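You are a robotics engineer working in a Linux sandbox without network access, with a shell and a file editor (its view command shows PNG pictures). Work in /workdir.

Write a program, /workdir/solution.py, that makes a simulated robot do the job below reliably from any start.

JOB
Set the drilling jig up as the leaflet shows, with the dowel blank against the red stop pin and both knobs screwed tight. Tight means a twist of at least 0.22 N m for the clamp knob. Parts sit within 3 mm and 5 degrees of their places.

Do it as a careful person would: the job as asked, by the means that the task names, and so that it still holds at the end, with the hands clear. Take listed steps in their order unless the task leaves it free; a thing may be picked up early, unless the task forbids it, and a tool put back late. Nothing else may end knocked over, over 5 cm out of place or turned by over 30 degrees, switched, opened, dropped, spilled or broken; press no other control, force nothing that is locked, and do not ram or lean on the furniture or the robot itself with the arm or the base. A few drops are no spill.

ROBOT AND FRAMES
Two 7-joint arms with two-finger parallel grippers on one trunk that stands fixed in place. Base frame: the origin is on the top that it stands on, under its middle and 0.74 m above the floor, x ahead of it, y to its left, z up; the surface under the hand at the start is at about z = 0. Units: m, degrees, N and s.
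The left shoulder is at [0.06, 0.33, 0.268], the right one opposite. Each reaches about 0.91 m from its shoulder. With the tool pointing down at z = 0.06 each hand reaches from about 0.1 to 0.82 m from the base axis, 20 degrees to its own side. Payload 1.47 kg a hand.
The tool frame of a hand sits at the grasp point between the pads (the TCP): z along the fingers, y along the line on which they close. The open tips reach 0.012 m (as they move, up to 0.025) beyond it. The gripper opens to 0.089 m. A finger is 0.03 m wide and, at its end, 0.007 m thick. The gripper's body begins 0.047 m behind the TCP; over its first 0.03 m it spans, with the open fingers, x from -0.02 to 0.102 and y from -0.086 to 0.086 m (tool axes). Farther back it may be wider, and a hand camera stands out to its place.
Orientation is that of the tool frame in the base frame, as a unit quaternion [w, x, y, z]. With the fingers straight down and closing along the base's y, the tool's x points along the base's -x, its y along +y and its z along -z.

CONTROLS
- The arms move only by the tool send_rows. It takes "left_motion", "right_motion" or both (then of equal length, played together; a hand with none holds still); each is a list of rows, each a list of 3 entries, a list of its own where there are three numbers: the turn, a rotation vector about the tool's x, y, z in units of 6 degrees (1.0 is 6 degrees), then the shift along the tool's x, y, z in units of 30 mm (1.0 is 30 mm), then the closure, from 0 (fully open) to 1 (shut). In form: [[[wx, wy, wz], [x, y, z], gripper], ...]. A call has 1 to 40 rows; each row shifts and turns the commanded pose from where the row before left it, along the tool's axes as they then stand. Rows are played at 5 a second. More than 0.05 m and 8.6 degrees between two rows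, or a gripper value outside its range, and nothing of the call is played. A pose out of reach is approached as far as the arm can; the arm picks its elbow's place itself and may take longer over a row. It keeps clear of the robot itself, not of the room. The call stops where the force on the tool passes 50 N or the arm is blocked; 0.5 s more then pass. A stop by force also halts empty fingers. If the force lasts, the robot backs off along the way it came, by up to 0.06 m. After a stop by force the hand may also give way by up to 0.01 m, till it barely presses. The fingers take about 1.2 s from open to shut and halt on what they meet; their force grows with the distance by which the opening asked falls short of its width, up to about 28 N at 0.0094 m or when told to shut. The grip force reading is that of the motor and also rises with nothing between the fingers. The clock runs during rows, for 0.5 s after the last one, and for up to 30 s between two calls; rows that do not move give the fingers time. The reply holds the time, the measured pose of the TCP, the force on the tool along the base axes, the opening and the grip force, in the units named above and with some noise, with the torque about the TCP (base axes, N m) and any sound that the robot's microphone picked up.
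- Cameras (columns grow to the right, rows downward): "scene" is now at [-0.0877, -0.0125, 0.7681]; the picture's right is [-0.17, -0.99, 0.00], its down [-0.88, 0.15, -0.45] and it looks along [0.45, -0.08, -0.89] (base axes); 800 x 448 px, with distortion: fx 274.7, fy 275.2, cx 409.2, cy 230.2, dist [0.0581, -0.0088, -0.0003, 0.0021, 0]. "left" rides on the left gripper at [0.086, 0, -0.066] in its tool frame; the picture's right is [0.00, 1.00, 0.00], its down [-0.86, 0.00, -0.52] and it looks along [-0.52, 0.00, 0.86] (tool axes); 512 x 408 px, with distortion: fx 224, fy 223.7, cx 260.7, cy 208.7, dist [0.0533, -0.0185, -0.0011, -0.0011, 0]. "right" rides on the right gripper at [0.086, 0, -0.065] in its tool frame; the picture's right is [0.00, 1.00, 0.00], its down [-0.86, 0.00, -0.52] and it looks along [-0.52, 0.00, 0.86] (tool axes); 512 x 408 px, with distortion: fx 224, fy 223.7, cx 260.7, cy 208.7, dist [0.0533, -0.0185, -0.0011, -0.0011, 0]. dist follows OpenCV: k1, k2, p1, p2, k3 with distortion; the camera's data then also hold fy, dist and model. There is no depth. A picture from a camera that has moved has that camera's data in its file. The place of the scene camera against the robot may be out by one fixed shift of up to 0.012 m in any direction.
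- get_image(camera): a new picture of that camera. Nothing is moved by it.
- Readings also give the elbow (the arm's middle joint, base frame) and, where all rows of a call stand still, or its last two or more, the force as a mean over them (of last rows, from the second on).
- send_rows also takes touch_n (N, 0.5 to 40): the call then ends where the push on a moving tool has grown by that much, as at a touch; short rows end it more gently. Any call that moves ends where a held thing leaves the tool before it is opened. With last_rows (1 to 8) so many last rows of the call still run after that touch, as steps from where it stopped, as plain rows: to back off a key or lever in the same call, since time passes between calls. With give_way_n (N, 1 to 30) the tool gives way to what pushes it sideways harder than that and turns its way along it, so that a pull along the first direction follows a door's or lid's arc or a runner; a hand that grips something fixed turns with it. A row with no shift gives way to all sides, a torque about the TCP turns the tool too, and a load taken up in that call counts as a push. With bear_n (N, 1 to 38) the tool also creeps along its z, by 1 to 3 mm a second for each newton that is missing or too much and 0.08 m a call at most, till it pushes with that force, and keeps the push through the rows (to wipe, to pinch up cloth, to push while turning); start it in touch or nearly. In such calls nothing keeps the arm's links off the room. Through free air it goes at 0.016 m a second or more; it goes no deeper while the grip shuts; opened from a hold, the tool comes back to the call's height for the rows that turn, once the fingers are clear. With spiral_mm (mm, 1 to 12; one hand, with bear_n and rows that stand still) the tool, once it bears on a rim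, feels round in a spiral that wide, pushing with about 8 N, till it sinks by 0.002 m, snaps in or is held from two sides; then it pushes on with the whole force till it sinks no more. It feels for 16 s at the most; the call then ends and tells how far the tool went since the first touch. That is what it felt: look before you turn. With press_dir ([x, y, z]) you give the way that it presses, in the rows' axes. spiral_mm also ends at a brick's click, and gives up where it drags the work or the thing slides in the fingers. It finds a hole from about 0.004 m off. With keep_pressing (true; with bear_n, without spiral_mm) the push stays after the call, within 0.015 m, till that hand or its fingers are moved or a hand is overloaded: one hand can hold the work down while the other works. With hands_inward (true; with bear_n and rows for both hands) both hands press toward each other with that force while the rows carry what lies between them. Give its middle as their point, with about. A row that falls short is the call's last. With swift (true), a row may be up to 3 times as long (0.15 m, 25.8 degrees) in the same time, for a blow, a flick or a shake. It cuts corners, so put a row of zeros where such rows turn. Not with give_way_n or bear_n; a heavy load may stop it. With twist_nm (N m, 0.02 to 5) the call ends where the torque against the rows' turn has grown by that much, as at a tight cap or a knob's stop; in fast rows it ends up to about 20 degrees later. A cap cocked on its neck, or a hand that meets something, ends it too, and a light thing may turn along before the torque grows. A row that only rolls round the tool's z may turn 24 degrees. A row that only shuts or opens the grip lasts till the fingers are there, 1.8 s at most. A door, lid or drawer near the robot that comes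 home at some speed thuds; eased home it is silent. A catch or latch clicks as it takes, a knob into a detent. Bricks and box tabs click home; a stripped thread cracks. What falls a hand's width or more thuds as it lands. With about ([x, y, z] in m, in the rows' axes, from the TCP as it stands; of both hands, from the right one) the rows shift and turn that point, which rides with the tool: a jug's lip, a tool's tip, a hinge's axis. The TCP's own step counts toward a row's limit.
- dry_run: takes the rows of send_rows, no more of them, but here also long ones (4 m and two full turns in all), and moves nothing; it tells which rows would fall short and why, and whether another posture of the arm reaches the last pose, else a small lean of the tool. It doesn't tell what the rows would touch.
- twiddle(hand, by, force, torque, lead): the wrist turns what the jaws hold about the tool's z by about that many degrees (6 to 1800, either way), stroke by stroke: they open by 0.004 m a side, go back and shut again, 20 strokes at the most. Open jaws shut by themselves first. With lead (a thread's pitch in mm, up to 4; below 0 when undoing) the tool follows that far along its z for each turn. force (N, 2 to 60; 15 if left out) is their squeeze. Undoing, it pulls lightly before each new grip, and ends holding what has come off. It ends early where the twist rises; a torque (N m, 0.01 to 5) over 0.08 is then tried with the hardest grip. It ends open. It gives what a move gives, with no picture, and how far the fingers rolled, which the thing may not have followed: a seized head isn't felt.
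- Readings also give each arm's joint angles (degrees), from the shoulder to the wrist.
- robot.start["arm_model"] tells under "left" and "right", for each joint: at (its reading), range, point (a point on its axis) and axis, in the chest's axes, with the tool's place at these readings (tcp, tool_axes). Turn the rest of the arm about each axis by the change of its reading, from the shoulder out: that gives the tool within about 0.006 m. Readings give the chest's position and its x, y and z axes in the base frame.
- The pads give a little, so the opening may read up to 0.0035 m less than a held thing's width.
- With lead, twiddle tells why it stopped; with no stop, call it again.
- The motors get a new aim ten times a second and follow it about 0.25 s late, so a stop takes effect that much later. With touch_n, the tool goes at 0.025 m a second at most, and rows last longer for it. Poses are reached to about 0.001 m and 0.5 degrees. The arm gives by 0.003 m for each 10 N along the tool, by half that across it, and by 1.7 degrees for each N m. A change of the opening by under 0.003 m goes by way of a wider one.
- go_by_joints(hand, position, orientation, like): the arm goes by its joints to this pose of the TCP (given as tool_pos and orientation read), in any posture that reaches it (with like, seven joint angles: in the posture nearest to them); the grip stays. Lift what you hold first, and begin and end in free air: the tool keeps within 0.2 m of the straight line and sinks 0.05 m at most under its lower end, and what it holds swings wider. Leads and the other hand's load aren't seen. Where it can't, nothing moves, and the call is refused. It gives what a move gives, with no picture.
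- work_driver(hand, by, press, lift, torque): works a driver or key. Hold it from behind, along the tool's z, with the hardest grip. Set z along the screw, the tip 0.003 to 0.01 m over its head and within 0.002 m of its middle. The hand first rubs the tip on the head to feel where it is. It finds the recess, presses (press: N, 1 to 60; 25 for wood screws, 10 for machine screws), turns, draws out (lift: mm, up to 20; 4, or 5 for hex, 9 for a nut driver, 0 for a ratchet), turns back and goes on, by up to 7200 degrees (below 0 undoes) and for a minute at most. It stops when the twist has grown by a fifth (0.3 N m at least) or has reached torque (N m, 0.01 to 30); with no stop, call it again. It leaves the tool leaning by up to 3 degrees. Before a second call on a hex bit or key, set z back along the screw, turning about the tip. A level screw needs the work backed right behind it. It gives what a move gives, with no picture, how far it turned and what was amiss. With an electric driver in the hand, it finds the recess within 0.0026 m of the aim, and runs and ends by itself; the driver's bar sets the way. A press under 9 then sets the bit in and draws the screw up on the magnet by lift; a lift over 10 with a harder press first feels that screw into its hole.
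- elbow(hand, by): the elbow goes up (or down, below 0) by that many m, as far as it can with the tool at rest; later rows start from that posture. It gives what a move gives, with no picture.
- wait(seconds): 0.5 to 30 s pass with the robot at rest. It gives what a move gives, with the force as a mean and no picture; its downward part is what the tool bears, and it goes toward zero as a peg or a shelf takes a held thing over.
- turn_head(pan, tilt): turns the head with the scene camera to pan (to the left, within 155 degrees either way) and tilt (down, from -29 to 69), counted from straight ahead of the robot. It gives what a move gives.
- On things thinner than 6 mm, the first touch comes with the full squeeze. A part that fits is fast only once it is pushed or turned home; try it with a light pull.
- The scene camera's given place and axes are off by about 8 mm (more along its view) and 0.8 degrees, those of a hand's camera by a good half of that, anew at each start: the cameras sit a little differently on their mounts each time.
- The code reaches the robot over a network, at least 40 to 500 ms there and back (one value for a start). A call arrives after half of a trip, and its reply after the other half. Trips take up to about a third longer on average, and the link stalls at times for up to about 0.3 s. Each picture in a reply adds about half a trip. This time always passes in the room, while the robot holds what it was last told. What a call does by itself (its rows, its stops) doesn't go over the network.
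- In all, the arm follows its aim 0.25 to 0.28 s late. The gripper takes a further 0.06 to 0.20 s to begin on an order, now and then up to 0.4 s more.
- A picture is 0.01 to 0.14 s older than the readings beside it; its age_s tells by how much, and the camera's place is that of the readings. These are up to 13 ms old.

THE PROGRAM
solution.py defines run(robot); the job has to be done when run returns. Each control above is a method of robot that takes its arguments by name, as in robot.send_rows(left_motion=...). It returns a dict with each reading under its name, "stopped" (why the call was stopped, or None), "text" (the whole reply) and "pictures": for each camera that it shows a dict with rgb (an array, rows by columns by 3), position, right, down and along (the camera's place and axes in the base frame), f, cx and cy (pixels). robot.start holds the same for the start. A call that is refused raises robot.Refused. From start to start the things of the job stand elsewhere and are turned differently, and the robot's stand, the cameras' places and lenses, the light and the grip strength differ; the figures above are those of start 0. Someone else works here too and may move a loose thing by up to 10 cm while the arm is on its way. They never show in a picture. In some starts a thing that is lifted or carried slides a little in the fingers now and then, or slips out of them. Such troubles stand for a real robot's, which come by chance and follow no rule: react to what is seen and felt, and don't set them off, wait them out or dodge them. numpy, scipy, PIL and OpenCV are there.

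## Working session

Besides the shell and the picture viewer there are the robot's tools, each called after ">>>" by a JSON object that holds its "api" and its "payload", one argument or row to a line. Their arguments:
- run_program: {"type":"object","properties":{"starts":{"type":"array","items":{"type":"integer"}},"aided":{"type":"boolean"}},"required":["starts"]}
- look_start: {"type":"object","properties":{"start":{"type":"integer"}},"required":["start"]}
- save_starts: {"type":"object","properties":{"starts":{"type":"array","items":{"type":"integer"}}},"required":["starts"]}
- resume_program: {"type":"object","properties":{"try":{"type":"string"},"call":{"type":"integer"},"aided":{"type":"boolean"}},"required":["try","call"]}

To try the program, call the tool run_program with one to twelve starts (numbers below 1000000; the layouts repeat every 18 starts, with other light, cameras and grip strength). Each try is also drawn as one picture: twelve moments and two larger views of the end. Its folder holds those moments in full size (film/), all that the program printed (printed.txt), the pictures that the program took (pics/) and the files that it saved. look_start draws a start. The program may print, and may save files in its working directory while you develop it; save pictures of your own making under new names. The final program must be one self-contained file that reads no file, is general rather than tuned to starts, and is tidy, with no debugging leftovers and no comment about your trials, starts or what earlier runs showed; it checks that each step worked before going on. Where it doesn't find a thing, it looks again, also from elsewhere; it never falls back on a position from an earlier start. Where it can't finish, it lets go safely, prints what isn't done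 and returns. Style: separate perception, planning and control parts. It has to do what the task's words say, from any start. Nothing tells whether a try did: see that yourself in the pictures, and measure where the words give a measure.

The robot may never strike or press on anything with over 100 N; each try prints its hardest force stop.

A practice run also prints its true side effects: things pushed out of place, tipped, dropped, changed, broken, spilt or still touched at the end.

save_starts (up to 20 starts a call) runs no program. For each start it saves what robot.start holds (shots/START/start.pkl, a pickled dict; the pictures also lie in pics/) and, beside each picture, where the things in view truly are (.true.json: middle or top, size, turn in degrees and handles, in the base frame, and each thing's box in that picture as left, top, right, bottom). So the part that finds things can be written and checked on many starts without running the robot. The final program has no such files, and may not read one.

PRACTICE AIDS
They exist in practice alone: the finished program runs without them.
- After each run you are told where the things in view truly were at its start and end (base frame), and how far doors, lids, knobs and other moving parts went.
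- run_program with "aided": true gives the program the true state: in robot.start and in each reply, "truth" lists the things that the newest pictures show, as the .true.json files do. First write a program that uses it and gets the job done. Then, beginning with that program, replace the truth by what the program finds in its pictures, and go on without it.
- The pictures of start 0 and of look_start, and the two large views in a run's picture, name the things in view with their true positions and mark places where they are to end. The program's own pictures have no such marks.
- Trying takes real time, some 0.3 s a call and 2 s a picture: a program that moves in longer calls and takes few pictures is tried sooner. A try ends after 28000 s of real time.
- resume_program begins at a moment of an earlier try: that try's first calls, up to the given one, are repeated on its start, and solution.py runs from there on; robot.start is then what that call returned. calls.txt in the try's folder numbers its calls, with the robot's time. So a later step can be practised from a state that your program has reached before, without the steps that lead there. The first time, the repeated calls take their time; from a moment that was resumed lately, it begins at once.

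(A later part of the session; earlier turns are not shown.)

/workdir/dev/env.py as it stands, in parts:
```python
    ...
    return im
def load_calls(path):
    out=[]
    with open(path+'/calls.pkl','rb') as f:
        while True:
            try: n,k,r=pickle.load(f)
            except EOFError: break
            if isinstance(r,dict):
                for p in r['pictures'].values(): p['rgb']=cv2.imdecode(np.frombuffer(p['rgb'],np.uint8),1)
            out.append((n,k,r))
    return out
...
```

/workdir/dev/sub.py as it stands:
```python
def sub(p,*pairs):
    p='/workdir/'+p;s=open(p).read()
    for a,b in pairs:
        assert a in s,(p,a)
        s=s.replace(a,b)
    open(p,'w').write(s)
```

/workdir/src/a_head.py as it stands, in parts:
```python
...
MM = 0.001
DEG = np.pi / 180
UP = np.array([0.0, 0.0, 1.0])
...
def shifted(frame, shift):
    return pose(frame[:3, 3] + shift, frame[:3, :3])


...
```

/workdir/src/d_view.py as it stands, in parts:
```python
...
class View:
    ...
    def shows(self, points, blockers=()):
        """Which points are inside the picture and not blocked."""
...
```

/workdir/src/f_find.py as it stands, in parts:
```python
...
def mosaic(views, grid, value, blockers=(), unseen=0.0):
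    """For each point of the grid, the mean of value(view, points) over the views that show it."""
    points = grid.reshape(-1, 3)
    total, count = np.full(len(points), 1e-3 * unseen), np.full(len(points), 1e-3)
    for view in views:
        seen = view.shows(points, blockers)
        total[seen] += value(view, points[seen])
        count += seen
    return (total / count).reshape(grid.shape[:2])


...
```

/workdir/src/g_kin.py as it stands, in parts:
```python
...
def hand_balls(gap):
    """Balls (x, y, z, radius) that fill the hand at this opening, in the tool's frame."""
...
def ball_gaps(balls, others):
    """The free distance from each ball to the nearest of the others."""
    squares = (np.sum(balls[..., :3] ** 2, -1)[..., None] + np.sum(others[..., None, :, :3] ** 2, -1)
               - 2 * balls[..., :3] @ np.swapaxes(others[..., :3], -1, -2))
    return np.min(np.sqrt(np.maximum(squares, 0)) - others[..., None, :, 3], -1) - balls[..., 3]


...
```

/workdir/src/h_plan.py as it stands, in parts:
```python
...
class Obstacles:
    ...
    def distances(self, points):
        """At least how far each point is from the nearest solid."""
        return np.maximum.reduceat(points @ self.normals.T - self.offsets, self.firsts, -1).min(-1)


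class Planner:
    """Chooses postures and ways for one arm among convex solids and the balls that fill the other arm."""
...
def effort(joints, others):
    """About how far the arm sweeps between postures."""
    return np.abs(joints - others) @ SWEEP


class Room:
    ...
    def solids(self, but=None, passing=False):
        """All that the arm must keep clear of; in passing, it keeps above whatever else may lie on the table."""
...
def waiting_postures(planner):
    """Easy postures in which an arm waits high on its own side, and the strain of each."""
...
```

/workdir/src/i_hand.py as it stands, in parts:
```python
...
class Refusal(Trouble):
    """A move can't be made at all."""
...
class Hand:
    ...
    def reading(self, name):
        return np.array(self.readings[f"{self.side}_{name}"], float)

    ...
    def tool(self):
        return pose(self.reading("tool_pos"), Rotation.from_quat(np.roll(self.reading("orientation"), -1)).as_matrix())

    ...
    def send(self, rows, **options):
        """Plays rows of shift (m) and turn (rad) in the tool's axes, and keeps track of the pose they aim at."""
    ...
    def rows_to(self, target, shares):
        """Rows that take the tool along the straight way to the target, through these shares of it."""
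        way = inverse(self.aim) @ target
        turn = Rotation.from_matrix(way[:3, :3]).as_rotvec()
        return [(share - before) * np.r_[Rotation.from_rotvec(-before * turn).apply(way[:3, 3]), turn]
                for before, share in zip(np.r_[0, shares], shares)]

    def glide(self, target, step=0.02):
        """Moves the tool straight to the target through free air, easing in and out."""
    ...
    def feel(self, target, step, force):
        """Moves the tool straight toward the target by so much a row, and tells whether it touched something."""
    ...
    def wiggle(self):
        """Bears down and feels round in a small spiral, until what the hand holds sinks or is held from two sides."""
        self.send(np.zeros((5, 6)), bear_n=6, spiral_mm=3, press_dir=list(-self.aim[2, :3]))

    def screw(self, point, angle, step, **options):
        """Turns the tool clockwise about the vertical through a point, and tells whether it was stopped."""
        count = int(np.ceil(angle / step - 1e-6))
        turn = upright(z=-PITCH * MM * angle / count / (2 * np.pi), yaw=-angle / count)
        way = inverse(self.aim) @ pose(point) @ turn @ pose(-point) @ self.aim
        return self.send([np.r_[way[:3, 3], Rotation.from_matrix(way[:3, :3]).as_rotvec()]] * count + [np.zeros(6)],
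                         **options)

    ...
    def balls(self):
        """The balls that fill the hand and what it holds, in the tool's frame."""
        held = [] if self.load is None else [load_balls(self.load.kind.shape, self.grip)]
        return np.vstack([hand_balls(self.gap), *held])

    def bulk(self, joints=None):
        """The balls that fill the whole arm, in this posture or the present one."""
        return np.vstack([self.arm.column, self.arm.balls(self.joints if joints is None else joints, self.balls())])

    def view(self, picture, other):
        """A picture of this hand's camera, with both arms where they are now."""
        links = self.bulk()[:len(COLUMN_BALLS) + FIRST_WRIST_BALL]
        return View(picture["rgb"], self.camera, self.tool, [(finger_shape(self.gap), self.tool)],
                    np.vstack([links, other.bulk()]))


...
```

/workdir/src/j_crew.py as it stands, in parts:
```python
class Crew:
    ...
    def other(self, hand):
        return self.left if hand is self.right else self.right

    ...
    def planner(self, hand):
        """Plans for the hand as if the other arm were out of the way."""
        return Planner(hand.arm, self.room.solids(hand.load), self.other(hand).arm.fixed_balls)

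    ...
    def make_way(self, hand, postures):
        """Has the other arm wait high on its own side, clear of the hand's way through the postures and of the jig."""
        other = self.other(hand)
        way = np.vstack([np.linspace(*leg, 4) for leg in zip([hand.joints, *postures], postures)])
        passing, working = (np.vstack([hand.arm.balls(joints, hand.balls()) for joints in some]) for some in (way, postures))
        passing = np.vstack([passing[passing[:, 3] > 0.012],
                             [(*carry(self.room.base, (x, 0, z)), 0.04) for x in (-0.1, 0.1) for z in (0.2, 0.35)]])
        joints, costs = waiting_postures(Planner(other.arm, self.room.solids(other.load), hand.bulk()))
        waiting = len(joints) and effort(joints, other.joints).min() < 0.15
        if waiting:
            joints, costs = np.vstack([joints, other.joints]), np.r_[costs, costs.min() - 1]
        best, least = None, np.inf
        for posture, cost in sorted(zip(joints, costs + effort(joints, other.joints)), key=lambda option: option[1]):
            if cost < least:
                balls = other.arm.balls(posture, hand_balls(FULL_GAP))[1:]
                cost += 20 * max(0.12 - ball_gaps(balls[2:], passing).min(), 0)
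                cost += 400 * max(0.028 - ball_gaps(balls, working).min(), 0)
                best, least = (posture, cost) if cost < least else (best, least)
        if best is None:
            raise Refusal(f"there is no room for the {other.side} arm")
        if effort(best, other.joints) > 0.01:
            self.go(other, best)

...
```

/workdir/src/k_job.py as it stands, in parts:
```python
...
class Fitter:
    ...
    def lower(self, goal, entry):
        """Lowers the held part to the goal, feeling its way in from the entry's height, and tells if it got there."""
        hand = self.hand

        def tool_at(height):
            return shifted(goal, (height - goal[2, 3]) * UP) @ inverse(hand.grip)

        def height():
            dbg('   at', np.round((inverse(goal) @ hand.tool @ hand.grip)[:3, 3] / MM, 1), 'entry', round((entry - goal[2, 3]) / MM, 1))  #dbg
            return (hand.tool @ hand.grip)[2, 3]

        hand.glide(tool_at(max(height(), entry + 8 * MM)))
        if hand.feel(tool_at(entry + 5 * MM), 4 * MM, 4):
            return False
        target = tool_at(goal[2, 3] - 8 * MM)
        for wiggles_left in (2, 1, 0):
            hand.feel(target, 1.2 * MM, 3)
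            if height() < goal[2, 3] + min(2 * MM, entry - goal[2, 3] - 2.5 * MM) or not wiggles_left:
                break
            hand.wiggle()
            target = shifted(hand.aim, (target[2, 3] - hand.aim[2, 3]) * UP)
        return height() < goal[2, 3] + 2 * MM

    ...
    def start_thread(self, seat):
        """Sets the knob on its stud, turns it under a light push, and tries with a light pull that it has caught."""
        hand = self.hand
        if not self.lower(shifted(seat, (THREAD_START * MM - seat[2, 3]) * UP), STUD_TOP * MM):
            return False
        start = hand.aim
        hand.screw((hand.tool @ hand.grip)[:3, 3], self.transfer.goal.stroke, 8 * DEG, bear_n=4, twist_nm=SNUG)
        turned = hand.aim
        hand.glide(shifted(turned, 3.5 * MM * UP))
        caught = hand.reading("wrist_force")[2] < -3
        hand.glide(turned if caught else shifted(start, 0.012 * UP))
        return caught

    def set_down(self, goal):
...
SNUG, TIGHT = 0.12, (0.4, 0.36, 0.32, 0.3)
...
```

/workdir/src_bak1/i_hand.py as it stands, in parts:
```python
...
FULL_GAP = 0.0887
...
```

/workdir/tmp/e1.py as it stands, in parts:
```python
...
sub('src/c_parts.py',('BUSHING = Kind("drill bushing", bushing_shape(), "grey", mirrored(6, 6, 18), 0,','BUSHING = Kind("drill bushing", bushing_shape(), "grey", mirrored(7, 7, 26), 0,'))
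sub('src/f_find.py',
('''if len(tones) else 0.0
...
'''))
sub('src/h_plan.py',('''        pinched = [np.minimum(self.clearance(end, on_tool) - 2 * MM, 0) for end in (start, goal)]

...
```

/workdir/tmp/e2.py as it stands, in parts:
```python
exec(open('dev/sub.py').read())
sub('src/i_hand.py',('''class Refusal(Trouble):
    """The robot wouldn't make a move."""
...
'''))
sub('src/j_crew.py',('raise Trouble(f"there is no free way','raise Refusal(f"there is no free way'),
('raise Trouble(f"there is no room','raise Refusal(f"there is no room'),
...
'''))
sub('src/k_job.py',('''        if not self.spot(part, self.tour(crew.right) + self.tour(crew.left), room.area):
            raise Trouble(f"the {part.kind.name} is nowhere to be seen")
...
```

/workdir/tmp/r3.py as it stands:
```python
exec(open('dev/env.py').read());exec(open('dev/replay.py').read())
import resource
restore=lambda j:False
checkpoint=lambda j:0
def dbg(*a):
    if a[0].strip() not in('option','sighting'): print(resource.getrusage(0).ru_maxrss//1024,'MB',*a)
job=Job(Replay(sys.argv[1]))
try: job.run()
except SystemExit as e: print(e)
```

```bash
cd /workdir; s() { awk -v a=$2 -v b=$3 '/^  #[0-9]+ /{n=substr($1,2)+0} n>=a && n<=b' runs/016_start$1/log.txt | grep -v "option\|get_i" | sed 's/ M\[[^]]*\]//' | cut -c1-${4:-190}; }; echo 217; s 217 210 225 250; echo 232; s 232 308 313; s 232 330 350
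```

```text
217
  #210 go_by_joints REFUSED it found no way there; nothing moved [ 83.   9.   9. 118.   1.  53.  33.]
  #211 go_by L cpu2 t503 [57.6 -168.0 135.7 | -49.3 0.5 179.7] gap28.1 F[0.4 -0.7 -1.1] J[85 12 5 118 0 50 41] 
  #212 go_by_joints REFUSED it found no way there; nothing moved [ 82.   8.  11. 118.   2.  55.  29.]
  #213 go_by_joints REFUSED it found no way there; nothing moved [ 83.   9.   9. 118.   1.  53.  33.]
  #214 go_by_joints REFUSED it found no way there; nothing moved [ 84.  10.   8. 118.   0.  52.  37.]
  #215 send_ L t506 [55.7 -167.5 138.7 | -50.6 0.9 179.3] gap28.1 F[0.1 -0.4 -0.8] J[85 12 5 118 0 51 40] n5  left hand out of reach, approached as far as the arm can: row 2 (row 2: the arm would meet the other arm; short by 0.007 m and 2.0 degrees)
  #216 send_ L t507 [55.7 -167.5 138.6 | -50.6 0.9 179.3] gap28.1 F[-0.1 0.1 -1.1] J[85 12 5 118 0 50 40] n4  left hand out of reach, approached as far as the arm can: row 1 (row 1: the arm would meet the other arm; short by 0.006 m and 2.0 degrees)
 go left [66.4 -171.4 124.4 | -45.0 -0.0 180.0] [ 89.  13.  -0. 119.   0.  48.  44.] route 1
  #217 go_by L t509 [66.2 -171.3 124.4 | -45.0 0.2 179.9] gap28.1 F[-1.0 0.2 -0.2] J[85 13 4 118 -1 48 45] 
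  #218 send_ L t510 [66.3 -171.3 124.4 | -45.0 0.2 179.9] gap28.1 F[0.3 0.0 -0.8] J[85 13 4 118 -1 48 45] n2 
   in hand [-0.2 0.0 0.3 | -0.0 0.3 -0.0] 0.54 [0.6 0.1 -0.0 | 0.0 -3.6 -0.0] 0.53 [-2.2 0.1 -1.6 | -0.0 0.5 -0.0] 0.52
   at [-1.6  0.1 77.5] entry 5.0
  #220 send_ L t513 [66.7 -172.0 123.7 | -45.0 -0.4 179.8] gap28.1 F[0.6 0.6 -0.7] J[85 13 4 119 -2 48 45] n4 
  #221 send_ L t518 [67.4 -171.6 55.9 | -45.0 -0.4 179.8] gap28.1 F[0.4 -0.3 -0.9] J[87 20 2 122 -2 38 45] n18 {touch_n: 4}
  #222 send_ L t520 [67.3 -172.5 47.1 | -45.0 -0.4 179.8] gap28.1 F[0.5 0.1 0.8] J[87 22 2 122 -2 36 45] n17 {touch_n: 3} row 10: TOUCH
   at [ 0.5 -0.1  0.2] entry 5.0
   at [ 0.5 -0.1  0.2] entry 5.0
  #223 send_ L t522 [66.2 -172.1 47.1 | -45.0 -0.4 179.8] gap36.7 F[-0.4 -0.3 1.4] J[87 22 2 122 -2 36 46] n2 
  #224 send_ L t525 [67.4 -171.7 106.4 | -45.0 -0.4 179.8] gap36.7 F[-0.2 0.6 1.1] J[86 15 3 120 -1 45 45] n11 
!! the left hand fell short of its place
== 224 drill bushing
  #225 send_ L cpu3 t529 [67.4 -171.6 106.3 | -45.0 -0.4 179.8] gap39.6 F[0.2 1.0 -0.5] J[86 15 3 120 -1 45 45] n2 
 go left [66.6 -171.8 124.4 | -15.0 -0.0 180.0] [ 89.  13.   0. 118.  -0.  48.  74.] route 1
232
  #308 send_ L t620 [432.3 -283.3 106.2 | -37.2 -1.0 179.9] gap34.0 F[-0.2 -0.3 -0.3] J[58 64 3 39 -3 77 22] n4 
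  #309 send_ L t624 [432.0 -282.6 37.4 | -37.2 -1.0 179.9] gap34.0 F[0.1 0.4 0.2] J[58 66 3 45 -3 67 23] n19 {touch_n: 4}
  #310 send_ L t628 [433.1 -283.6 26.6 | -37.2 -1.0 179.9] gap34.0 F[-0.1 0.3 0.2] J[58 68 3 44 -3 67 23] n16 {touch_n: 3} row 13: TOUCH
   at [ 0.4  0.2 -0.6] entry 5.0
   at [ 0.4  0.2 -0.6] entry 5.0
  #311 send_ L t629 [432.1 -283.9 26.6 | -37.2 -1.0 179.9] gap42.6 F[0.8 -0.8 -0.6] J[58 68 3 44 -3 67 23] n2 
  #312 send_ L t632 [432.2 -282.8 105.3 | -37.2 -1.0 179.9] gap42.9 F[0.2 -0.1 -0.6] J[58 64 3 39 -3 76 22] n14 
!! the left hand fell short of its place
== 312 clamp knob
  #313 send_ L cpu4 t637 [432.2 -282.8 105.2 | -37.2 -1.0 179.9] gap46.9 F[0.1 0.3 -0.3] J[58 64 3 39 -3 76 22] n2 
 go left [431.7 -282.6 105.8 | -67.0 -0.0 180.0] [59. 67.  0. 34. -0. 80. -8.] route 1
  #330 send_ L t670 [281.5 17.3 126.4 | -59.5 -1.5 179.9] gap34.0 F[0.8 -0.7 -0.4] J[53 -8 1 145 1 42 -5] n5 {bear_n: 6, spiral_mm: 3} the left tool went since the first touch: [-0.0003, 0.0
  #331 send_ L t671 [281.5 17.3 126.4 | -59.5 -1.5 179.9] gap34.0 F[0.7 0.1 0.3] J[53 -8 2 145 1 42 -5] n9 {touch_n: 3} row 3: TOUCH
   at [-0.2 -0.1  0.5] entry 2.2
  #332 send_ L t677 [281.4 17.4 126.3 | -59.7 -2.0 180.0] gap34.0 F[1.0 0.0 0.8] J[53 -9 2 145 1 42 -6] n5 {bear_n: 6, spiral_mm: 3} the left tool went since the first touch: [-0.0001, 0.000
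  #333 send_ L t678 [281.4 17.4 126.3 | -59.7 -1.8 -180.0] gap34.0 F[1.0 1.2 -0.8] J[53 -9 2 145 1 42 -6] n8 {touch_n: 3} row 3: TOUCH
   at [-0.2 -0.1  0.4] entry 2.2
   at [-0.2 -0.1  0.4] entry 2.2
  #334 send_ L t682 [283.3 16.1 125.9 | -179.7 -1.9 180.0] gap34.0 F[2.6 1.2 4.7] J[60 -6 -6 142 1 46 -127] n16 {bear_n: 4, twist_nm: 0.12}
  #335 send_ L t684 [283.3 16.2 125.9 | -179.8 -1.8 179.9] gap34.0 F[4.3 -2.1 -2.5] J[59 -6 -6 142 1 45 -127] n4 
  #336 send_ L t690 [280.9 18.3 128.6 | -60.3 -1.6 180.0] gap34.0 F[7.2 -6.8 -18.5] J[48 -9 7 145 2 42 -7] n31 
  #337 send_ L t692 [279.7 18.2 157.8 | -59.7 -2.1 -180.0] gap18.5 F[0.6 0.3 -0.6] J[48 -13 7 143 2 47 -7] n7  row 6: the held thing left the tool
!! the clamp knob slipped out of the left hand
== 337 clamp knob
  #338 send_ L t695 [279.8 18.1 157.8 | -59.7 -2.1 -180.0] gap88.8 F[-0.5 0.0 0.1] J[48 -13 7 143 2 47 -7] n2 
 go left [283.5 32.4 200.0 | -104.8 0.0 -180.0] [ 53. -17.  -0. 139.  -0.  58. -52.] route 1
  #339 go_by L t697 [283.2 32.2 199.9 | -105.0 0.2 180.0] gap88.8 F[-0.1 -1.0 -0.1] J[52 -17 1 139 0 58 -52] 
  #340 send_ L t698 [283.5 32.2 199.6 | -104.7 -0.0 179.8] gap88.8 F[0.6 0.2 0.3] J[52 -17 1 139 0 58 -52] n2 
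 go left [265.0 19.4 200.0 | -4.8 0.0 180.0] [ 57. -17.   0. 139.   0.  58.  52.] route 1
  #342 go_by L t701 [265.4 19.5 199.8 | -4.9 -0.1 -180.0] gap88.8 F[0.2 1.0 0.2] J[54 -17 2 139 1 58 51] 
  #343 send_ L t702 [265.3 19.5 199.7 | -5.0 -0.1 -180.0] gap88.8 F[-0.3 -0.4 -0.5] J[54 -17 2 139 1 58 51] n2 
 placed clamp knob [0.1 -0.1 0.6 | 26.2 0.1 -0.1] 0.77
== 344 clamp knob
  #345 send_ L cpu2 t707 [265.3 19.5 199.7 | -5.0 -0.1 -180.0] gap45.8 F[0.2 -0.1 -0.6] J[54 -17 2 139 1 58 51] n2 
 go left [282.1 16.5 149.8 | 0.0 -0.0 180.0] [ 55. -10.   0. 142.   0.  48.  55.] route 1
  #346 go_by L t708 [282.2 16.6 149.5 | -0.1 0.1 -179.9] gap45.8 F[0.6 0.1 0.7] J[52 -10 2 142 1 49 54] 
  #347 send_ L t709 [282.1 16.6 149.7 | -0.1 0.0 180.0] gap45.8 F[-0.1 0.3 -0.6] J[52 -10 2 142 0 48 54] n2 
  #348 send_ L t710 [282.1 16.5 149.7 | -0.1 0.0 180.0] gap45.8 F[0.0 0.2 -0.6] J[52 -10 2 142 0 48 54] n4 
  #349 send_ L t713 [282.2 16.5 118.7 | -0.1 0.0 -179.9] gap45.8 F[-0.5 -0.2 0.1] J[52 -6 3 144 0 43 54] n9 {touch_n: 5}
  #350 send_ L t714 [282.2 16.2 118.8 | -0.1 0.0 180.0] gap33.4 F[-0.6 0.0 0.0] J[52 -6 3 144 0 43 54] n2 
```

```bash
cd /workdir; s() { awk -v a=$2 -v b=$3 '/^  #[0-9]+ /{n=substr($1,2)+0} n>=a && n<=b' runs/016_start$1/log.txt | grep -v "option\|get_i" | sed 's/ M\[[^]]*\]//;s/ J\[[^]]*\]//' | cut -c1-${4:-190}; }; echo 220; s 220 392 399;  echo 225; s 225 203 206; echo 226; s 226 181 181; echo 229; s 229 116 118; for r in 220 225 226 229 232; do grep -h "spot " runs/016_start$r/log.txt | head -3 | cut -c1-220; done; grep -h -A1 "bear_n: 6" runs/016_start2{17,22,27}/log.txt | grep -o "at \[.*\|since.*" | paste - - | head -40
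```

```text
220
  #392 send_ R t852 [386.5 15.5 127.2 | 44.0 -0.6 -179.9] gap33.6 F[-0.1 0.4 1.6] n8 {touch_n: 3} row 4: TOUCH
   at [-2.3 -0.8 -0. ] entry 2.2
   at [-2.3 -0.8 -0. ] entry 2.2
  #393 send_ R t855 [387.5 17.8 126.6 | -76.4 -0.3 -179.6] gap33.6 F[3.6 5.8 3.2] n16 {bear_n: 4, twist_nm: 0.12}
  #394 send_ R t857 [387.5 17.8 126.6 | -76.4 -0.5 -179.6] gap33.6 F[4.4 6.8 -1.5] n4 
  #395 send_ R t864 [385.3 13.8 129.3 | 43.9 -0.4 -179.9] gap32.6 F[7.9 8.5 -14.0] n31 
  #396 send_ R t865 [386.0 10.9 148.5 | 43.7 -0.1 -179.7] gap18.7 F[-0.2 0.2 -0.1] n7  row 5: the held thing left the tool
!! the clamp knob slipped out of the right hand
  #397 send_ R t867 [385.2 10.3 148.4 | 43.7 0.0 -179.7] gap18.7 F[0.3 -0.9 0.6] n4 
  #398 send_ R t868 [386.0 10.2 151.0 | 43.7 0.0 -179.7] gap18.7 F[-0.2 -0.8 -0.6] n4 
== 398 clamp knob
  #399 send_ R t871 [386.0 10.2 150.9 | 43.7 0.0 -179.7] gap88.8 F[1.2 -0.1 -1.0] n2 
 go right [371.3 11.9 200.0 | -3.7 0.0 180.0] [ 48.   0.   0. 121.  -0.  58.  51.] route 1
225
  #203 send_ L t395 [232.3 -71.4 26.4 | -29.9 -0.1 -180.0] gap37.5 F[-0.1 -0.8 -0.8] n21 {touch_n: 5}
  #204 send_ L t397 [232.5 -71.8 26.4 | -29.9 -0.1 -180.0] gap26.2 F[-0.2 0.1 -0.4] n2 
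  #205 send_ L t400 [232.5 -73.1 103.8 | -29.9 -0.1 -180.0] gap10.9 F[-0.3 -0.6 -0.5] n14 
!! the washer slipped out of the left hand
  #206 send_ L t401 [232.5 -73.1 103.7 | -29.9 -0.1 -180.0] gap10.9 F[0.4 0.1 -0.3] n4  row 1: the held thing left the tool
== 206 washer
226
  #181 send_ R t419 [199.7 44.8 113.5 | 15.1 -0.1 180.0] gap11.9 F[-0.5 -0.1 -0.6] n14  row 11: the held thing left the tool
!! the drill bushing slipped out of the right hand
== 181 drill bushing
229
  #116 send_ R t240 [235.1 -436.9 154.7 | 89.7 -0.0 179.8] gap50.2 F[-0.5 0.2 0.5] n4 
  #117 send_ R t243 [235.4 -437.0 117.5 | 89.7 -0.0 179.8] gap35.0 F[0.8 -0.6 0.0] n25 {touch_n: 4} row 11: the held thing left the tool
!! the tail cradle slipped out of the right hand
  #118 send_ R t245 [235.4 -436.4 149.6 | 89.7 -0.0 179.8] gap35.0 F[-0.8 0.8 0.2] n8 
== 118 tail cradle
 spot washer [233.1 -73.7 0.0 | 0.0 -0.0 0.0] 0.86 100
 spot drill bushing [199.4 46.0 0.0 | 0.0 -0.0 0.0] 0.66 82 [200.6 43.1 30.3 | 180.0 -0.0 180.0] 0.50 34
 spot tail cradle [213.4 -456.1 24.9 | 37.3 -0.0 90.0] 0.35 8
 spot tail cradle [229.2 -461.8 17.8 | -53.2 0.0 0.0] 0.34 12 [221.0 -450.6 32.7 | -53.6 90.0 0.0] 0.60 65 [229.3 -462.4 46.6 | -53.7 0.0 180.0] 0.49 34
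 spot clamp knob [213.9 -615.3 0.0 | -7.3 0.0 0.0] 0.77 118 [368.4 -754.5 16.7 | 75.1 90.0 0.0] 0.36 6 [213.4 -614.6 17.6 | -130.3 -0.0 180.0] 0.61 43
 spot drill bushing [169.5 -159.3 -0.0 | -0.0 -0.0 0.0] 0.77 103 [357.4 -212.5 11.1 | -86.9 83.0 -0.0] 0.32 1 [171.7 -158.0 30.3 | 180.0 0.0 180.0] 0.49 33
since the first touch: [0.0, 0.0013, -0.0077] row 5: it sank and bears again, or is held from two sides	since the first touch: [-0.0006, 0.0004, -0.007] row 5: it sank and bears again, or is held from two sides
since the first touch: [-0.0021, -0.0001, -0.0001]	since the first touch: [-0.0012, 0.0003, -0.0002]
since the first touch: [-0.0006, 0.0022, -0.02] row 5: it sank and bears again, or is held from two sides	since the first touch: [-0.0019, 0.0004, -0.0198] row 5: it sank and bears again, or is held from two sides
since the first touch: [-0.0004, 0.0006, -0.0159] row 5: it sank and bears again, or is held from two sides	since the first touch: [-0.0004, -0.0006, -0.0003]
since the first touch: [-0.0004, -0.0006, -0.0002]	since the first touch: [-0.0009, 0.0005, -0.0001]
since the first touch: [-0.0007, 0.0, 0.0]	since the first touch: [-0.0013, 0.0002, 0.0004]
since the first touch: [-0.0009, -0.0027, -0.008] row 5: it sank and bears again, or is held from two sides	since the first touch: [-0.0045, -0.0026, 0.0027] row 5: it sank and bears again, or is held from two sides
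since the first touch: [0.0044, 0.0012, -0.0028] row 5: it sank and bears again, or is held from two sides	since the first touch: [0.0007, -0.0012, -0.0006] row 5: it sank and bears again, or is held from two sides
since the first touch: [-0.0016, -0.0013, 0.0] row 5: it sank and bears again, or is held from two sides	since the first touch: [-0.0006, 0.0007, -0.0199] row 5: it sank and bears again, or is held from two sides
since the first touch: [-0.0001, 0.0001, 0.0] row 5: it sank and bears again, or is held from two sides	since the first touch: [-0.0003, 0.0004, -0.0003]
since the first touch: [-0.0001, -0.0002, 0.0] row 5: it sank and bears again, or is held from two sides	since the first touch: [-0.001, -0.0007, 0.0]
since the first touch: [-0.0011, 0.0016, -0.0075] row 5: it sank and bears again, or is held from two sides	since the first touch: [-0.0017, -0.001, -0.0002] row 5: it sank and bears again, or is held from two sides
since the first touch: [-0.0016, -0.0008, -0.0003] row 5: it sank and bears again, or is held from two sides	since the first touch: [-0.0013, 0.0, -0.0005] row 5: it sank and bears again, or is held from two sides
since the first touch: [-0.0002, -0.0003, -0.0001] row 5: it sank and bears again, or is held from two sides	since the first touch: [-0.0006, 0.0001, -0.0002] row 5: it sank and bears again, or is held from two sides
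since the first touch: [0.0001, 0.0002, -0.001] row 5: it sank and bears again, or is held from two sides	since the first touch: [-0.0001, -0.0003, -0.0001] row 5: it sank and bears again, or is held from two sides
since the first touch: [-0.0003, 0.0006, -0.0003]	since the first touch: [0.0002, -0.0009, 0.0] row 5: it sank and bears again, or is held from two sides
```

```bash
cd /workdir; s() { awk -v a=$2 -v b=$3 '/^  #[0-9]+ /{n=substr($1,2)+0} n>=a && n<=b' runs/016_start$1/log.txt | grep -v "option\|get_i" | sed 's/ M\[[^]]*\]//;s/the [a-z]* tool went since the first touch//' | cut -c1-${4:-190}; }; s 232 283 302 200; for r in 217 219 220 222 224 225 226 227 229 232 233; do echo "-- $r"; awk '/^== /{p=$3" "$4} /   at \[/{last=$0} /spiral_mm/{match($0,/touch: \[[^]]*\]/); if (p!~/knob/) print p, $1, last, substr($0,RSTART+7,RLENGTH-7)}' runs/016_start$r/log.txt | cut -c1-120; done
```

```text
  #283 send_ L t563 [282.0 16.5 150.1 | -30.2 0.1 -179.9] gap34.0 F[-0.1 0.2 0.2] J[53 -10 2 142 0 49 24] n4 
  #284 send_ L t565 [282.8 16.1 133.5 | -30.2 0.1 -179.9] gap34.0 F[-0.1 -0.3 0.6] J[53 -8 2 143 0 46 24] n6 {touch_n: 4}
  #285 send_ L t567 [282.3 16.3 125.7 | -30.2 0.1 -179.9] gap34.0 F[-1.2 -0.3 -1.1] J[53 -7 2 143 0 44 24] n14 {touch_n: 3} row 7: TOUCH
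   at [-0.6 -0.4 -0.2] entry 2.2
  #286 send_ L t574 [282.1 16.5 125.6 | -29.3 -0.4 180.0] gap34.0 F[-0.8 -0.2 0.4] J[52 -8 3 144 0 43 25] n5 {bear_n: 6, spiral_mm: 3} : [-0.0002, 0.0002, -0.0001] row 5: it sank and bears again, or i
  #287 send_ L t575 [282.1 16.5 125.6 | -29.3 -0.4 180.0] gap34.0 F[-0.2 -0.9 0.5] J[52 -8 3 144 0 43 25] n8 {touch_n: 3} row 3: TOUCH
   at [-0.7 -0.4 -0.3] entry 2.2
   at [-0.7 -0.4 -0.3] entry 2.2
  #288 send_ L t578 [281.8 16.5 125.2 | -149.3 -0.4 -180.0] gap34.0 F[1.7 1.5 3.8] J[58 -7 -4 143 0 44 -94] n16 {bear_n: 4, twist_nm: 0.12}
  #289 send_ L t580 [281.8 16.5 125.2 | -149.3 -0.4 -180.0] gap34.0 F[3.8 -1.6 -2.5] J[58 -7 -3 143 0 44 -94] n4 
  #290 send_ L t587 [280.7 16.6 135.9 | -29.4 -0.3 -179.9] gap34.0 F[0.2 0.1 -0.3] J[47 -9 8 143 2 46 24] n31 
  #291 send_ L t588 [281.3 15.8 137.9 | -29.4 -0.3 -179.9] gap34.0 F[0.4 -0.3 0.2] J[47 -9 8 143 2 46 24] n4 
  #292 send_ L t590 [282.1 16.7 153.6 | -29.4 -0.3 -179.9] gap34.0 F[0.7 0.3 -0.5] J[47 -11 8 142 2 49 24] n6 
   in hand [-0.1 -0.1 -0.1 | -0.0 0.4 -0.3] 0.74 [-3.2 -1.7 -2.4 | -0.1 3.2 -1.8] 0.78 [-1.0 -0.6 -0.8 | -0.0 0.8 -0.5] 0.75
   at [-1.  -0.3 27.6] entry 2.2
  #294 send_ L t592 [282.9 16.1 153.3 | -30.2 -0.4 179.9] gap34.0 F[-0.1 0.2 0.2] J[47 -11 8 142 2 49 23] n4 
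  #295 send_ L t594 [282.8 15.5 133.5 | -30.2 -0.8 180.0] gap34.0 F[0.3 -0.3 -0.4] J[46 -9 8 143 1 44 24] n7 {touch_n: 4}
  #296 send_ L t596 [282.7 15.9 125.2 | -30.2 -0.8 -179.9] gap34.0 F[-0.4 0.8 0.0] J[46 -8 8 144 1 43 24] n14 {touch_n: 3} row 7: TOUCH
   at [ 0.2 -0.1 -0.8] entry 2.2
   at [ 0.2 -0.1 -0.8] entry 2.2
  #297 send_ L t600 [281.5 16.0 124.8 | -150.3 -0.9 180.0] gap34.0 F[-3.8 5.0 4.0] J[53 -7 1 143 2 44 -97] n16 {bear_n: 4, twist_nm: 0.12}
  #298 send_ L t601 [281.5 15.9 124.8 | -150.3 -1.2 179.9] gap34.0 F[-1.0 3.0 -2.1] J[53 -7 1 143 2 44 -97] n4 
  #299 send_ L t608 [282.8 15.6 127.5 | -29.9 -1.1 179.9] gap34.0 F[-3.1 7.2 -3.4] J[42 -8 13 144 2 43 23] n31 
  #300 send_ L t610 [283.2 14.5 162.3 | -30.0 -0.6 179.8] gap34.0 F[-0.1 -0.5 -0.1] J[42 -12 12 141 3 50 22] n7 
  #301 send_ L t612 [282.1 15.8 153.8 | -30.0 -1.2 179.9] gap34.0 F[0.0 0.5 -0.6] J[42 -12 13 142 3 48 23] n5 
 go left [432.2 -282.2 105.8 | -36.1 -0.0 180.0] [59. 66.  0. 34. -0. 80. 23.] route 1
  #302 go_by L t613 [336.8 -90.0 184.2 | -31.9 -0.0 176.9] gap34.0 F[1.2 -0.6 -0.5] J[42 8 14 115 1 56 24] 
-- 217
backer  #68    at [ 0.6 -0.5  7.9] entry 7.8 [0.0, 0.0013, -0.0077]
tail cradle #92    at [-0.   0.5  7.1] entry 7.8 [-0.0006, 0.0004, -0.007]
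stop pin #113    at [-0.2 -0.   2.5] entry 16.4 [-0.0021, -0.0001, -0.0001]
guide bridge #160    at [ 0.1  0.6 37.9] entry 39.6 [-0.0012, 0.0003, -0.0002]
drill bushing #187    at [ 0.  -1.2 20. ] entry 19.7 [-0.0006, 0.0022, -0.02]
drill bushing #241    at [-0.2 -1.1 19.8] entry 19.7 [-0.0019, 0.0004, -0.0198]
washer  #267    at [-0.  -0.6 15.1] entry 17.6 [-0.0004, 0.0006, -0.0159]
-- 219
backer  #83    at [-0.3 -0.6  6.4] entry 7.8 [-0.0001, -0.0001, -0.0004]
tail cradle #105    at [0.3 0.3 7.1] entry 7.8 [-0.0005, 0.002, -0.0079]
stop pin #131    at [ 0.3  0.3 15.2] entry 16.4 [-0.0007, -0.0008, -0.0156]
-- 220
stop pin #107    at [ 0.1  0.2 15. ] entry 16.4 [-0.0013, 0.0024, -0.0002]
-- 222
backer  #67    at [0.4 0.1 6.1] entry 7.8 [-0.0013, 0.0002, 0.0004]
tail cradle #94    at [ 1.6 -0.7  7.6] entry 7.8 [-0.0009, -0.0027, -0.008]
dowel blank #134    at [-1.1  0.2  2.5] entry 6.0 [-0.0045, -0.0026, 0.0027]
dowel blank #136    at [ 1.2 -3.3  5.1] entry 6.0 [0.0044, 0.0012, -0.0028]
guide bridge #168    at [ 0.   0.5 25.9] entry 39.6 [0.0007, -0.0012, -0.0006]
drill bushing #194    at [ 0.5 -0.4 19.5] entry 19.7 [-0.0016, -0.0013, 0.0]
drill bushing #215    at [ 0.6  0.4 19.9] entry 19.7 [-0.0006, 0.0007, -0.0199]
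-- 224
backer  #68    at [-0.2 -0.6  6.3] entry 7.8 [0.0001, 0.0005, -0.0062]
tail cradle #109    at [ 0.5 -0.6  8. ] entry 7.8 [-0.0006, -0.0017, -0.0085]
stop pin #130    at [ 0.4 -0.  14.5] entry 16.4 [-0.0004, -0.0004, -0.015]
guide bridge #177    at [-0.3 -1.3 38.9] entry 39.6 [-0.0023, 0.0002, -0.0393]
drill bushing #197    at [-0.1 -0.8 19. ] entry 19.7 [-0.0008, 0.001, -0.0189]
drill bushing #223    at [ 1.3  0.6 19.7] entry 19.7 [-0.0006, -0.0021, -0.0201]
washer  #248    at [-0.4 -0.5  5.7] entry 17.6 [-0.0011, 0.0017, -0.0001]
-- 225
backer  #66    at [-0.  -0.6  6.1] entry 7.8 [-0.0001, 0.0006, -0.0061]
drill bushing #171    at [ 0.2  0.2 18.7] entry 19.7 [-0.0016, 0.0001, -0.0002]
drill bushing #192    at [ 0.2  0.2 19.1] entry 19.7 [-0.0005, 0.0006, -0.0186]
washer  #249    at [ 0.1 -0.1 15.8] entry 17.6 [-0.0024, 0.001, -0.0153]
-- 226
backer  #67    at [ 0.4 -0.3  8.3] entry 7.8 [-0.0002, 0.001, -0.0079]
tail cradle #88    at [0.3 0.  7. ] entry 7.8 [-0.0007, 0.002, -0.0079]
-- 227
backer  #66    at [ 0.3 -0.4  7.6] entry 7.8 [-0.0011, 0.0016, -0.0075]
stop pin #109    at [ 0.1  0.2 14.7] entry 16.4 [-0.0017, -0.001, -0.0002]
drill bushing #177    at [-0.1  0.1 18.6] entry 19.7 [-0.0016, -0.0008, -0.0003]
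drill bushing #197    at [ 0.3 -0.6 19.1] entry 19.7 [-0.0013, 0.0, -0.0005]
-- 229
backer  #80    at [ 1.  -0.9 14. ] entry 7.8 [0.0005, 0.0013, -0.0075]
backer  #82    at [-0.2 -0.3  6.6] entry 7.8 [0.0021, 0.0004, -0.0011]
backer  #89    at [-1.2  1.2  7.2] entry 7.8 [-0.001, -0.0005, -0.0076]
guide bridge #251    at [ 0.5  0.2 37.8] entry 39.6 [-0.0021, 0.0006, -0.0014]
drill bushing #277    at [-0.   0.3 19.1] entry 19.7 [-0.0015, 0.002, -0.0008]
drill bushing #302    at [-0.6  0.1 19.4] entry 19.7 [0.0013, -0.0018, -0.0003]
-- 232
backer  #69    at [ 0.6 -0.7  7.5] entry 7.8 [-0.0001, 0.0016, -0.0077]
tail cradle #91    at [0.3 0.4 7.2] entry 7.8 [-0.0008, 0.0013, -0.0079]
-- 233
tail cradle #90    at [0.2 0.7 7.1] entry 7.8 [-0.0004, -0.0018, -0.0077]
stop pin #111    at [ 0.2 -0.  15.2] entry 16.4 [-0.002, 0.0002, 0.0]
drill bushing #210    at [ 0.7 -1.  20.2] entry 19.7 [0.0007, -0.0001, -0.0008]
```

```bash
cd /workdir; cat tmp/t5.py | head -50; cat > tmp/e3.py <<'EOF'
exec(open('dev/sub.py').read())
# memory
sub('src/h_plan.py',('''        return np.maximum.reduceat(points @ self.normals.T - self.offsets, self.firsts, -1).min(-1)
''','''        batches = np.array_split(points.reshape(-1, 3), points.size // 1500 + 1)
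        return np.concatenate([np.maximum.reduceat(batch @ self.normals.T - self.offsets, self.firsts, 1).min(1)
                               for batch in batches]).reshape(points.shape[:-1])
'''))
sub('src/f_find.py',('''        seen = view.shows(points, blockers)
        total[seen]''','''        seen = np.concatenate([view.shows(batch, blockers) for batch in np.array_split(points, 16)])
        total[seen]'''))
# waiting arm
sub('src/j_crew.py',('''        joints, costs = waiting_postures(Planner(other.arm, self.room.solids(other.load), hand.bulk()))
        waiting = len(joints) and effort(joints, other.joints).min() < 0.15
        if waiting:
            joints, costs = np.vstack([joints, other.joints]), np.r_[costs, costs.min() - 1]
''','''        joints, costs = waiting_postures(self.planner(other))
        staying = costs.min() + (-1 if effort(joints, other.joints).min() < 0.15 else 30)
        free = ball_gaps(other.arm.balls(joints, hand_balls(FULL_GAP))[:, 2:], hand.bulk()).min(1) > 0.025
        joints, costs = np.vstack([joints[free], other.joints]), np.r_[costs[free], staying]
'''),('''        if best is None:
            raise Refusal(f"there is no room for the {other.side} arm")
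''',''))
# pull test
sub('src/i_hand.py',('''    def screw(self''','''    def tug(self):
        """Pulls lightly upward, and tells whether what the hand holds stays where it is."""
        start = self.tool[2, 3]
        for _ in range(10):
            self.send(self.rows_to(shifted(self.aim, 1.5 * MM * UP), [1.0]) + [np.zeros(6)] * 3)
            if self.reading("wrist_force")[2] < -3.5:
                return True
            if self.tool[2, 3] > start + 4 * MM:
                break
        return False

    def screw(self'''))
sub('src/k_job.py',('''        start = hand.aim
        hand.screw((hand.tool @ hand.grip)[:3, 3], self.transfer.goal.stroke, 8 * DEG, bear_n=4, twist_nm=SNUG)
        turned = hand.aim
        hand.glide(shifted(turned, 3.5 * MM * UP))
        caught = hand.reading("wrist_force")[2] < -3
        hand.glide(turned if caught else shifted(start, 0.012 * UP))
        return caught
''','''        hand.screw((hand.tool @ hand.grip)[:3, 3], self.transfer.goal.stroke, 8 * DEG, bear_n=4, twist_nm=SNUG)
        return hand.tug()
'''),
('''        target = tool_at(goal[2, 3] - 8 * MM)
        for wiggles_left in (2, 1, 0):
            hand.feel(target, 1.2 * MM, 3)
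            if height() < goal[2, 3] + min(2 * MM, entry - goal[2, 3] - 2.5 * MM) or not wiggles_left:
                break
            hand.wiggle()
            target = shifted(hand.aim, (target[2, 3] - hand.aim[2, 3]) * UP)
''','''        below = tool_at(goal[2, 3] - 8 * MM)
        hand.feel(below, 1.2 * MM, 3)
        for slack in (min(2 * MM, entry - goal[2, 3] - 2.5 * MM), 1.5 * MM):
            if height() < goal[2, 3] + slack:
                break
            hand.wiggle()
            hand.feel(shifted(hand.aim, (below[2, 3] - hand.aim[2, 3]) * UP), 1.2 * MM, 3)
'''))
EOF
python3 tmp/e3.py; sed -i 's/for p in r\[.pictures.\].values(): p\[.rgb.\]=cv2.imdecode(np.frombuffer(p\[.rgb.\],np.uint8),1)/r["pictures"]=(r["pictures"] if keep and len(out) and n!="get_image" else {c:dict(p,rgb=cv2.imdecode(np.frombuffer(p["rgb"],np.uint8),1)) for c,p in r["pictures"].items()})/; s/def load_calls(path):/def load_calls(path,keep=True):/' dev/env.py; timeout 500 python3 tmp/r3.py runs/016_start230 | cut -c1-60 | awk 'NR%6==1' | tail -12;  s() { awk -v a=$2 -v b=$3 '/^  #[0-9]+ /{n=substr($1,2)+0} n>=a && n<=b' runs/016_start$1/log.txt | grep -v "option\|get_i" | sed 's/ M\[[^]]*\]//;s/ J\[[^]]*\]//;s/the [a-z]* tool went since the first touch//' | cut -c1-${4:-190}; }; s 222 130 146 150
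```

```text
exec(open('dev/env.py').read());exec(open('dev/fake.py').read())
_d=dbg;dbg=lambda*a:None
KN={'grooved backer':BACKER,'tail cradle':CRADLE,'stop pin':PIN,'dowel blank':DOWEL,'guide bridge':BRIDGE,'drill bushing':BUSHING,'thick washer':WASHER,'clamp knob':KNOB}
def make(s):
    job=Job(Fake(s));room=job.room;V=start_views(job.crew.robot.start)
    b=find_base(V);room.base=upright(round((b[0,3]-0.035)/0.05)*0.05+0.035,round((b[1,3]+0.03)/0.05)*0.05-0.03,0,-90*DEG)
    room.leaflets=find_leaflets(V);room.wall=find_wall([V[1]],room.base,room.fixtures());room.doubt=0
    for t in truth_of(s):
        f=upright(*t['centre'][:2],t['foot_top_z'][0],t['yaw']*DEG)
        if t['name'] in KN:
            P=[p for p in room.parts if p.kind is KN[t['name']] and p.frame is None]
            if P: P[0].frame=f
        if t['name']=='pin stand': room.holders[PIN]=(PIN_STAND.shape,f)
        if t['name']=='single dowel rest': room.holders[DOWEL]=(DOWEL_REST,f)
    return job
def lean(g): return np.arctan2(-g[0,2],-g[2,2])/DEG
if __name__=='__main__':
  for s in map(int,sys.argv[1:]):
    job=make(s);room=job.room;o=[]
    for p in room.parts:
        if p.frame is not None:
            t=time.time();T=job.mover(p).best()
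            o.append('%s:%s'%(p.kind.name.split()[-1][:4],T and '%s%.0f%s%s'%(T.side[0],T.cost,'/%d'%round(lean(T.grip)) if abs(lean(T.grip))>1 else '','' if T.to_seat else 'R'))+('(%.0fs)'%(time.time()-t) if time.time()-t>5 else ''))
        p.frame=room.seat(p)
    print(s,fmt(room.base)[:13],round(room.wall/MM),*o,flush=True)
321 MB    base [335.1 -30.1 0.0 | -89.8 0.0 0.0] 0.68
321 MB  go right [313.7 -22.4 170.0 | -20.0 0.0 180.0] [ 50.
321 MB    handeye [ 0.399  2.143 -1.782] [ 0.143 -0.235  0.1
321 MB  go left [334.9 32.2 300.0 | 90.0 -0.0 -180.0] [ 47. 
321 MB    leaflets ['[519.8 -28.6  0.81', '[524.6 632.4  0.6
332 MB  found drill bushing [301.3 -237.5 -0.0 | 0.0 0.0 0.0
the backer slipped out of the left hand; trying again
   in hand [0.0 0.1 -0.9 | -0.0 -0.5 -0.0] 0.71 [4.4 0.1 1.6 | -0.0 -3.1 -0.0] 0.73 [10.5 0.1 -5.8 | -0.0 4.0 0.0] 0.57
   at [-4.1  0.1 92.6] entry 6.0
  #131 send_ R t267 [335.5 -52.9 153.7 | 89.6 -0.5 179.8] gap31.6 F[0.0 0.2 -1.2] n4 
  #132 send_ R t272 [334.4 -52.5 72.3 | 89.6 -0.5 -180.0] gap31.6 F[0.0 -0.2 -0.9] n22 {touch_n: 4}
  #133 send_ R t274 [335.0 -51.0 63.5 | 89.7 -0.5 -180.0] gap31.6 F[0.1 0.0 -0.2] n17 {touch_n: 3} row 10: TOUCH
   at [-1.1  0.2  2.5] entry 6.0
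  #134 send_ R t283 [330.8 -53.3 66.1 | 87.0 -0.5 179.2] gap31.5 F[-0.7 -0.4 0.3] n5 {bear_n: 6, spiral_mm: 3} : [-0.0045, -0.0026, 0.0027] row 5: it 
  #135 send_ R t284 [330.8 -53.3 66.1 | 87.1 -0.6 179.3] gap31.5 F[0.0 1.3 0.8] n12 {touch_n: 3} row 3: TOUCH
   at [ 1.2 -3.3  5.1] entry 6.0
  #136 send_ R t292 [335.4 -52.0 63.1 | 89.8 -1.3 179.4] gap31.6 F[-0.9 -0.2 0.6] n5 {bear_n: 6, spiral_mm: 3} : [0.0044, 0.0012, -0.0028] row 5: it s
  #137 send_ R t293 [335.4 -51.7 63.1 | 89.8 -1.2 179.3] gap31.6 F[-0.2 -1.0 -0.2] n10 {touch_n: 3} row 3: TOUCH
   at [-0.8  1.   2.2] entry 6.0
   at [-0.8  1.   2.2] entry 6.0
  #138 send_ R t297 [334.7 -51.9 159.6 | 89.8 -1.2 179.3] gap31.6 F[0.5 -0.7 -1.3] n16 
   in hand [0.0 0.0 -2.6 | 0.0 -1.2 -0.0] 0.71 [8.9 -0.0 -1.3 | -0.0 -2.9 -0.0] 0.79 [4.4 -0.0 -2.1 | 0.0 -2.5 -0.0] 0.78
   at [-0.6  0.3 96.1] entry 6.0
  #140 send_ R t298 [333.9 -53.5 159.8 | 89.8 -1.7 179.8] gap31.6 F[-0.4 -0.4 -1.2] n4 
  #141 send_ R t304 [335.3 -53.2 74.1 | 89.8 -1.7 179.8] gap31.6 F[-0.3 0.2 -0.5] n23 {touch_n: 4}
  #142 send_ R t307 [335.5 -51.7 63.6 | 89.8 -1.6 179.8] gap31.6 F[0.6 0.2 -0.7] n17 {touch_n: 3} row 12: TOUCH
   at [-1.1  0.8  0.2] entry 6.0
   at [-1.1  0.8  0.2] entry 6.0
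  #143 send_ R t308 [335.1 -52.0 64.1 | 89.8 -1.6 179.8] gap31.6 F[0.1 -0.4 -0.7] n4 
  #144 send_ R t311 [334.1 -46.3 63.5 | 89.8 -1.6 179.7] gap31.6 F[0.2 -1.2 -0.9] n25 {touch_n: 3} row 14: TOUCH
  #145 send_ R t313 [334.3 -46.3 64.5 | 89.8 -2.1 179.8] gap39.4 F[-0.6 1.1 0.2] n2 
```

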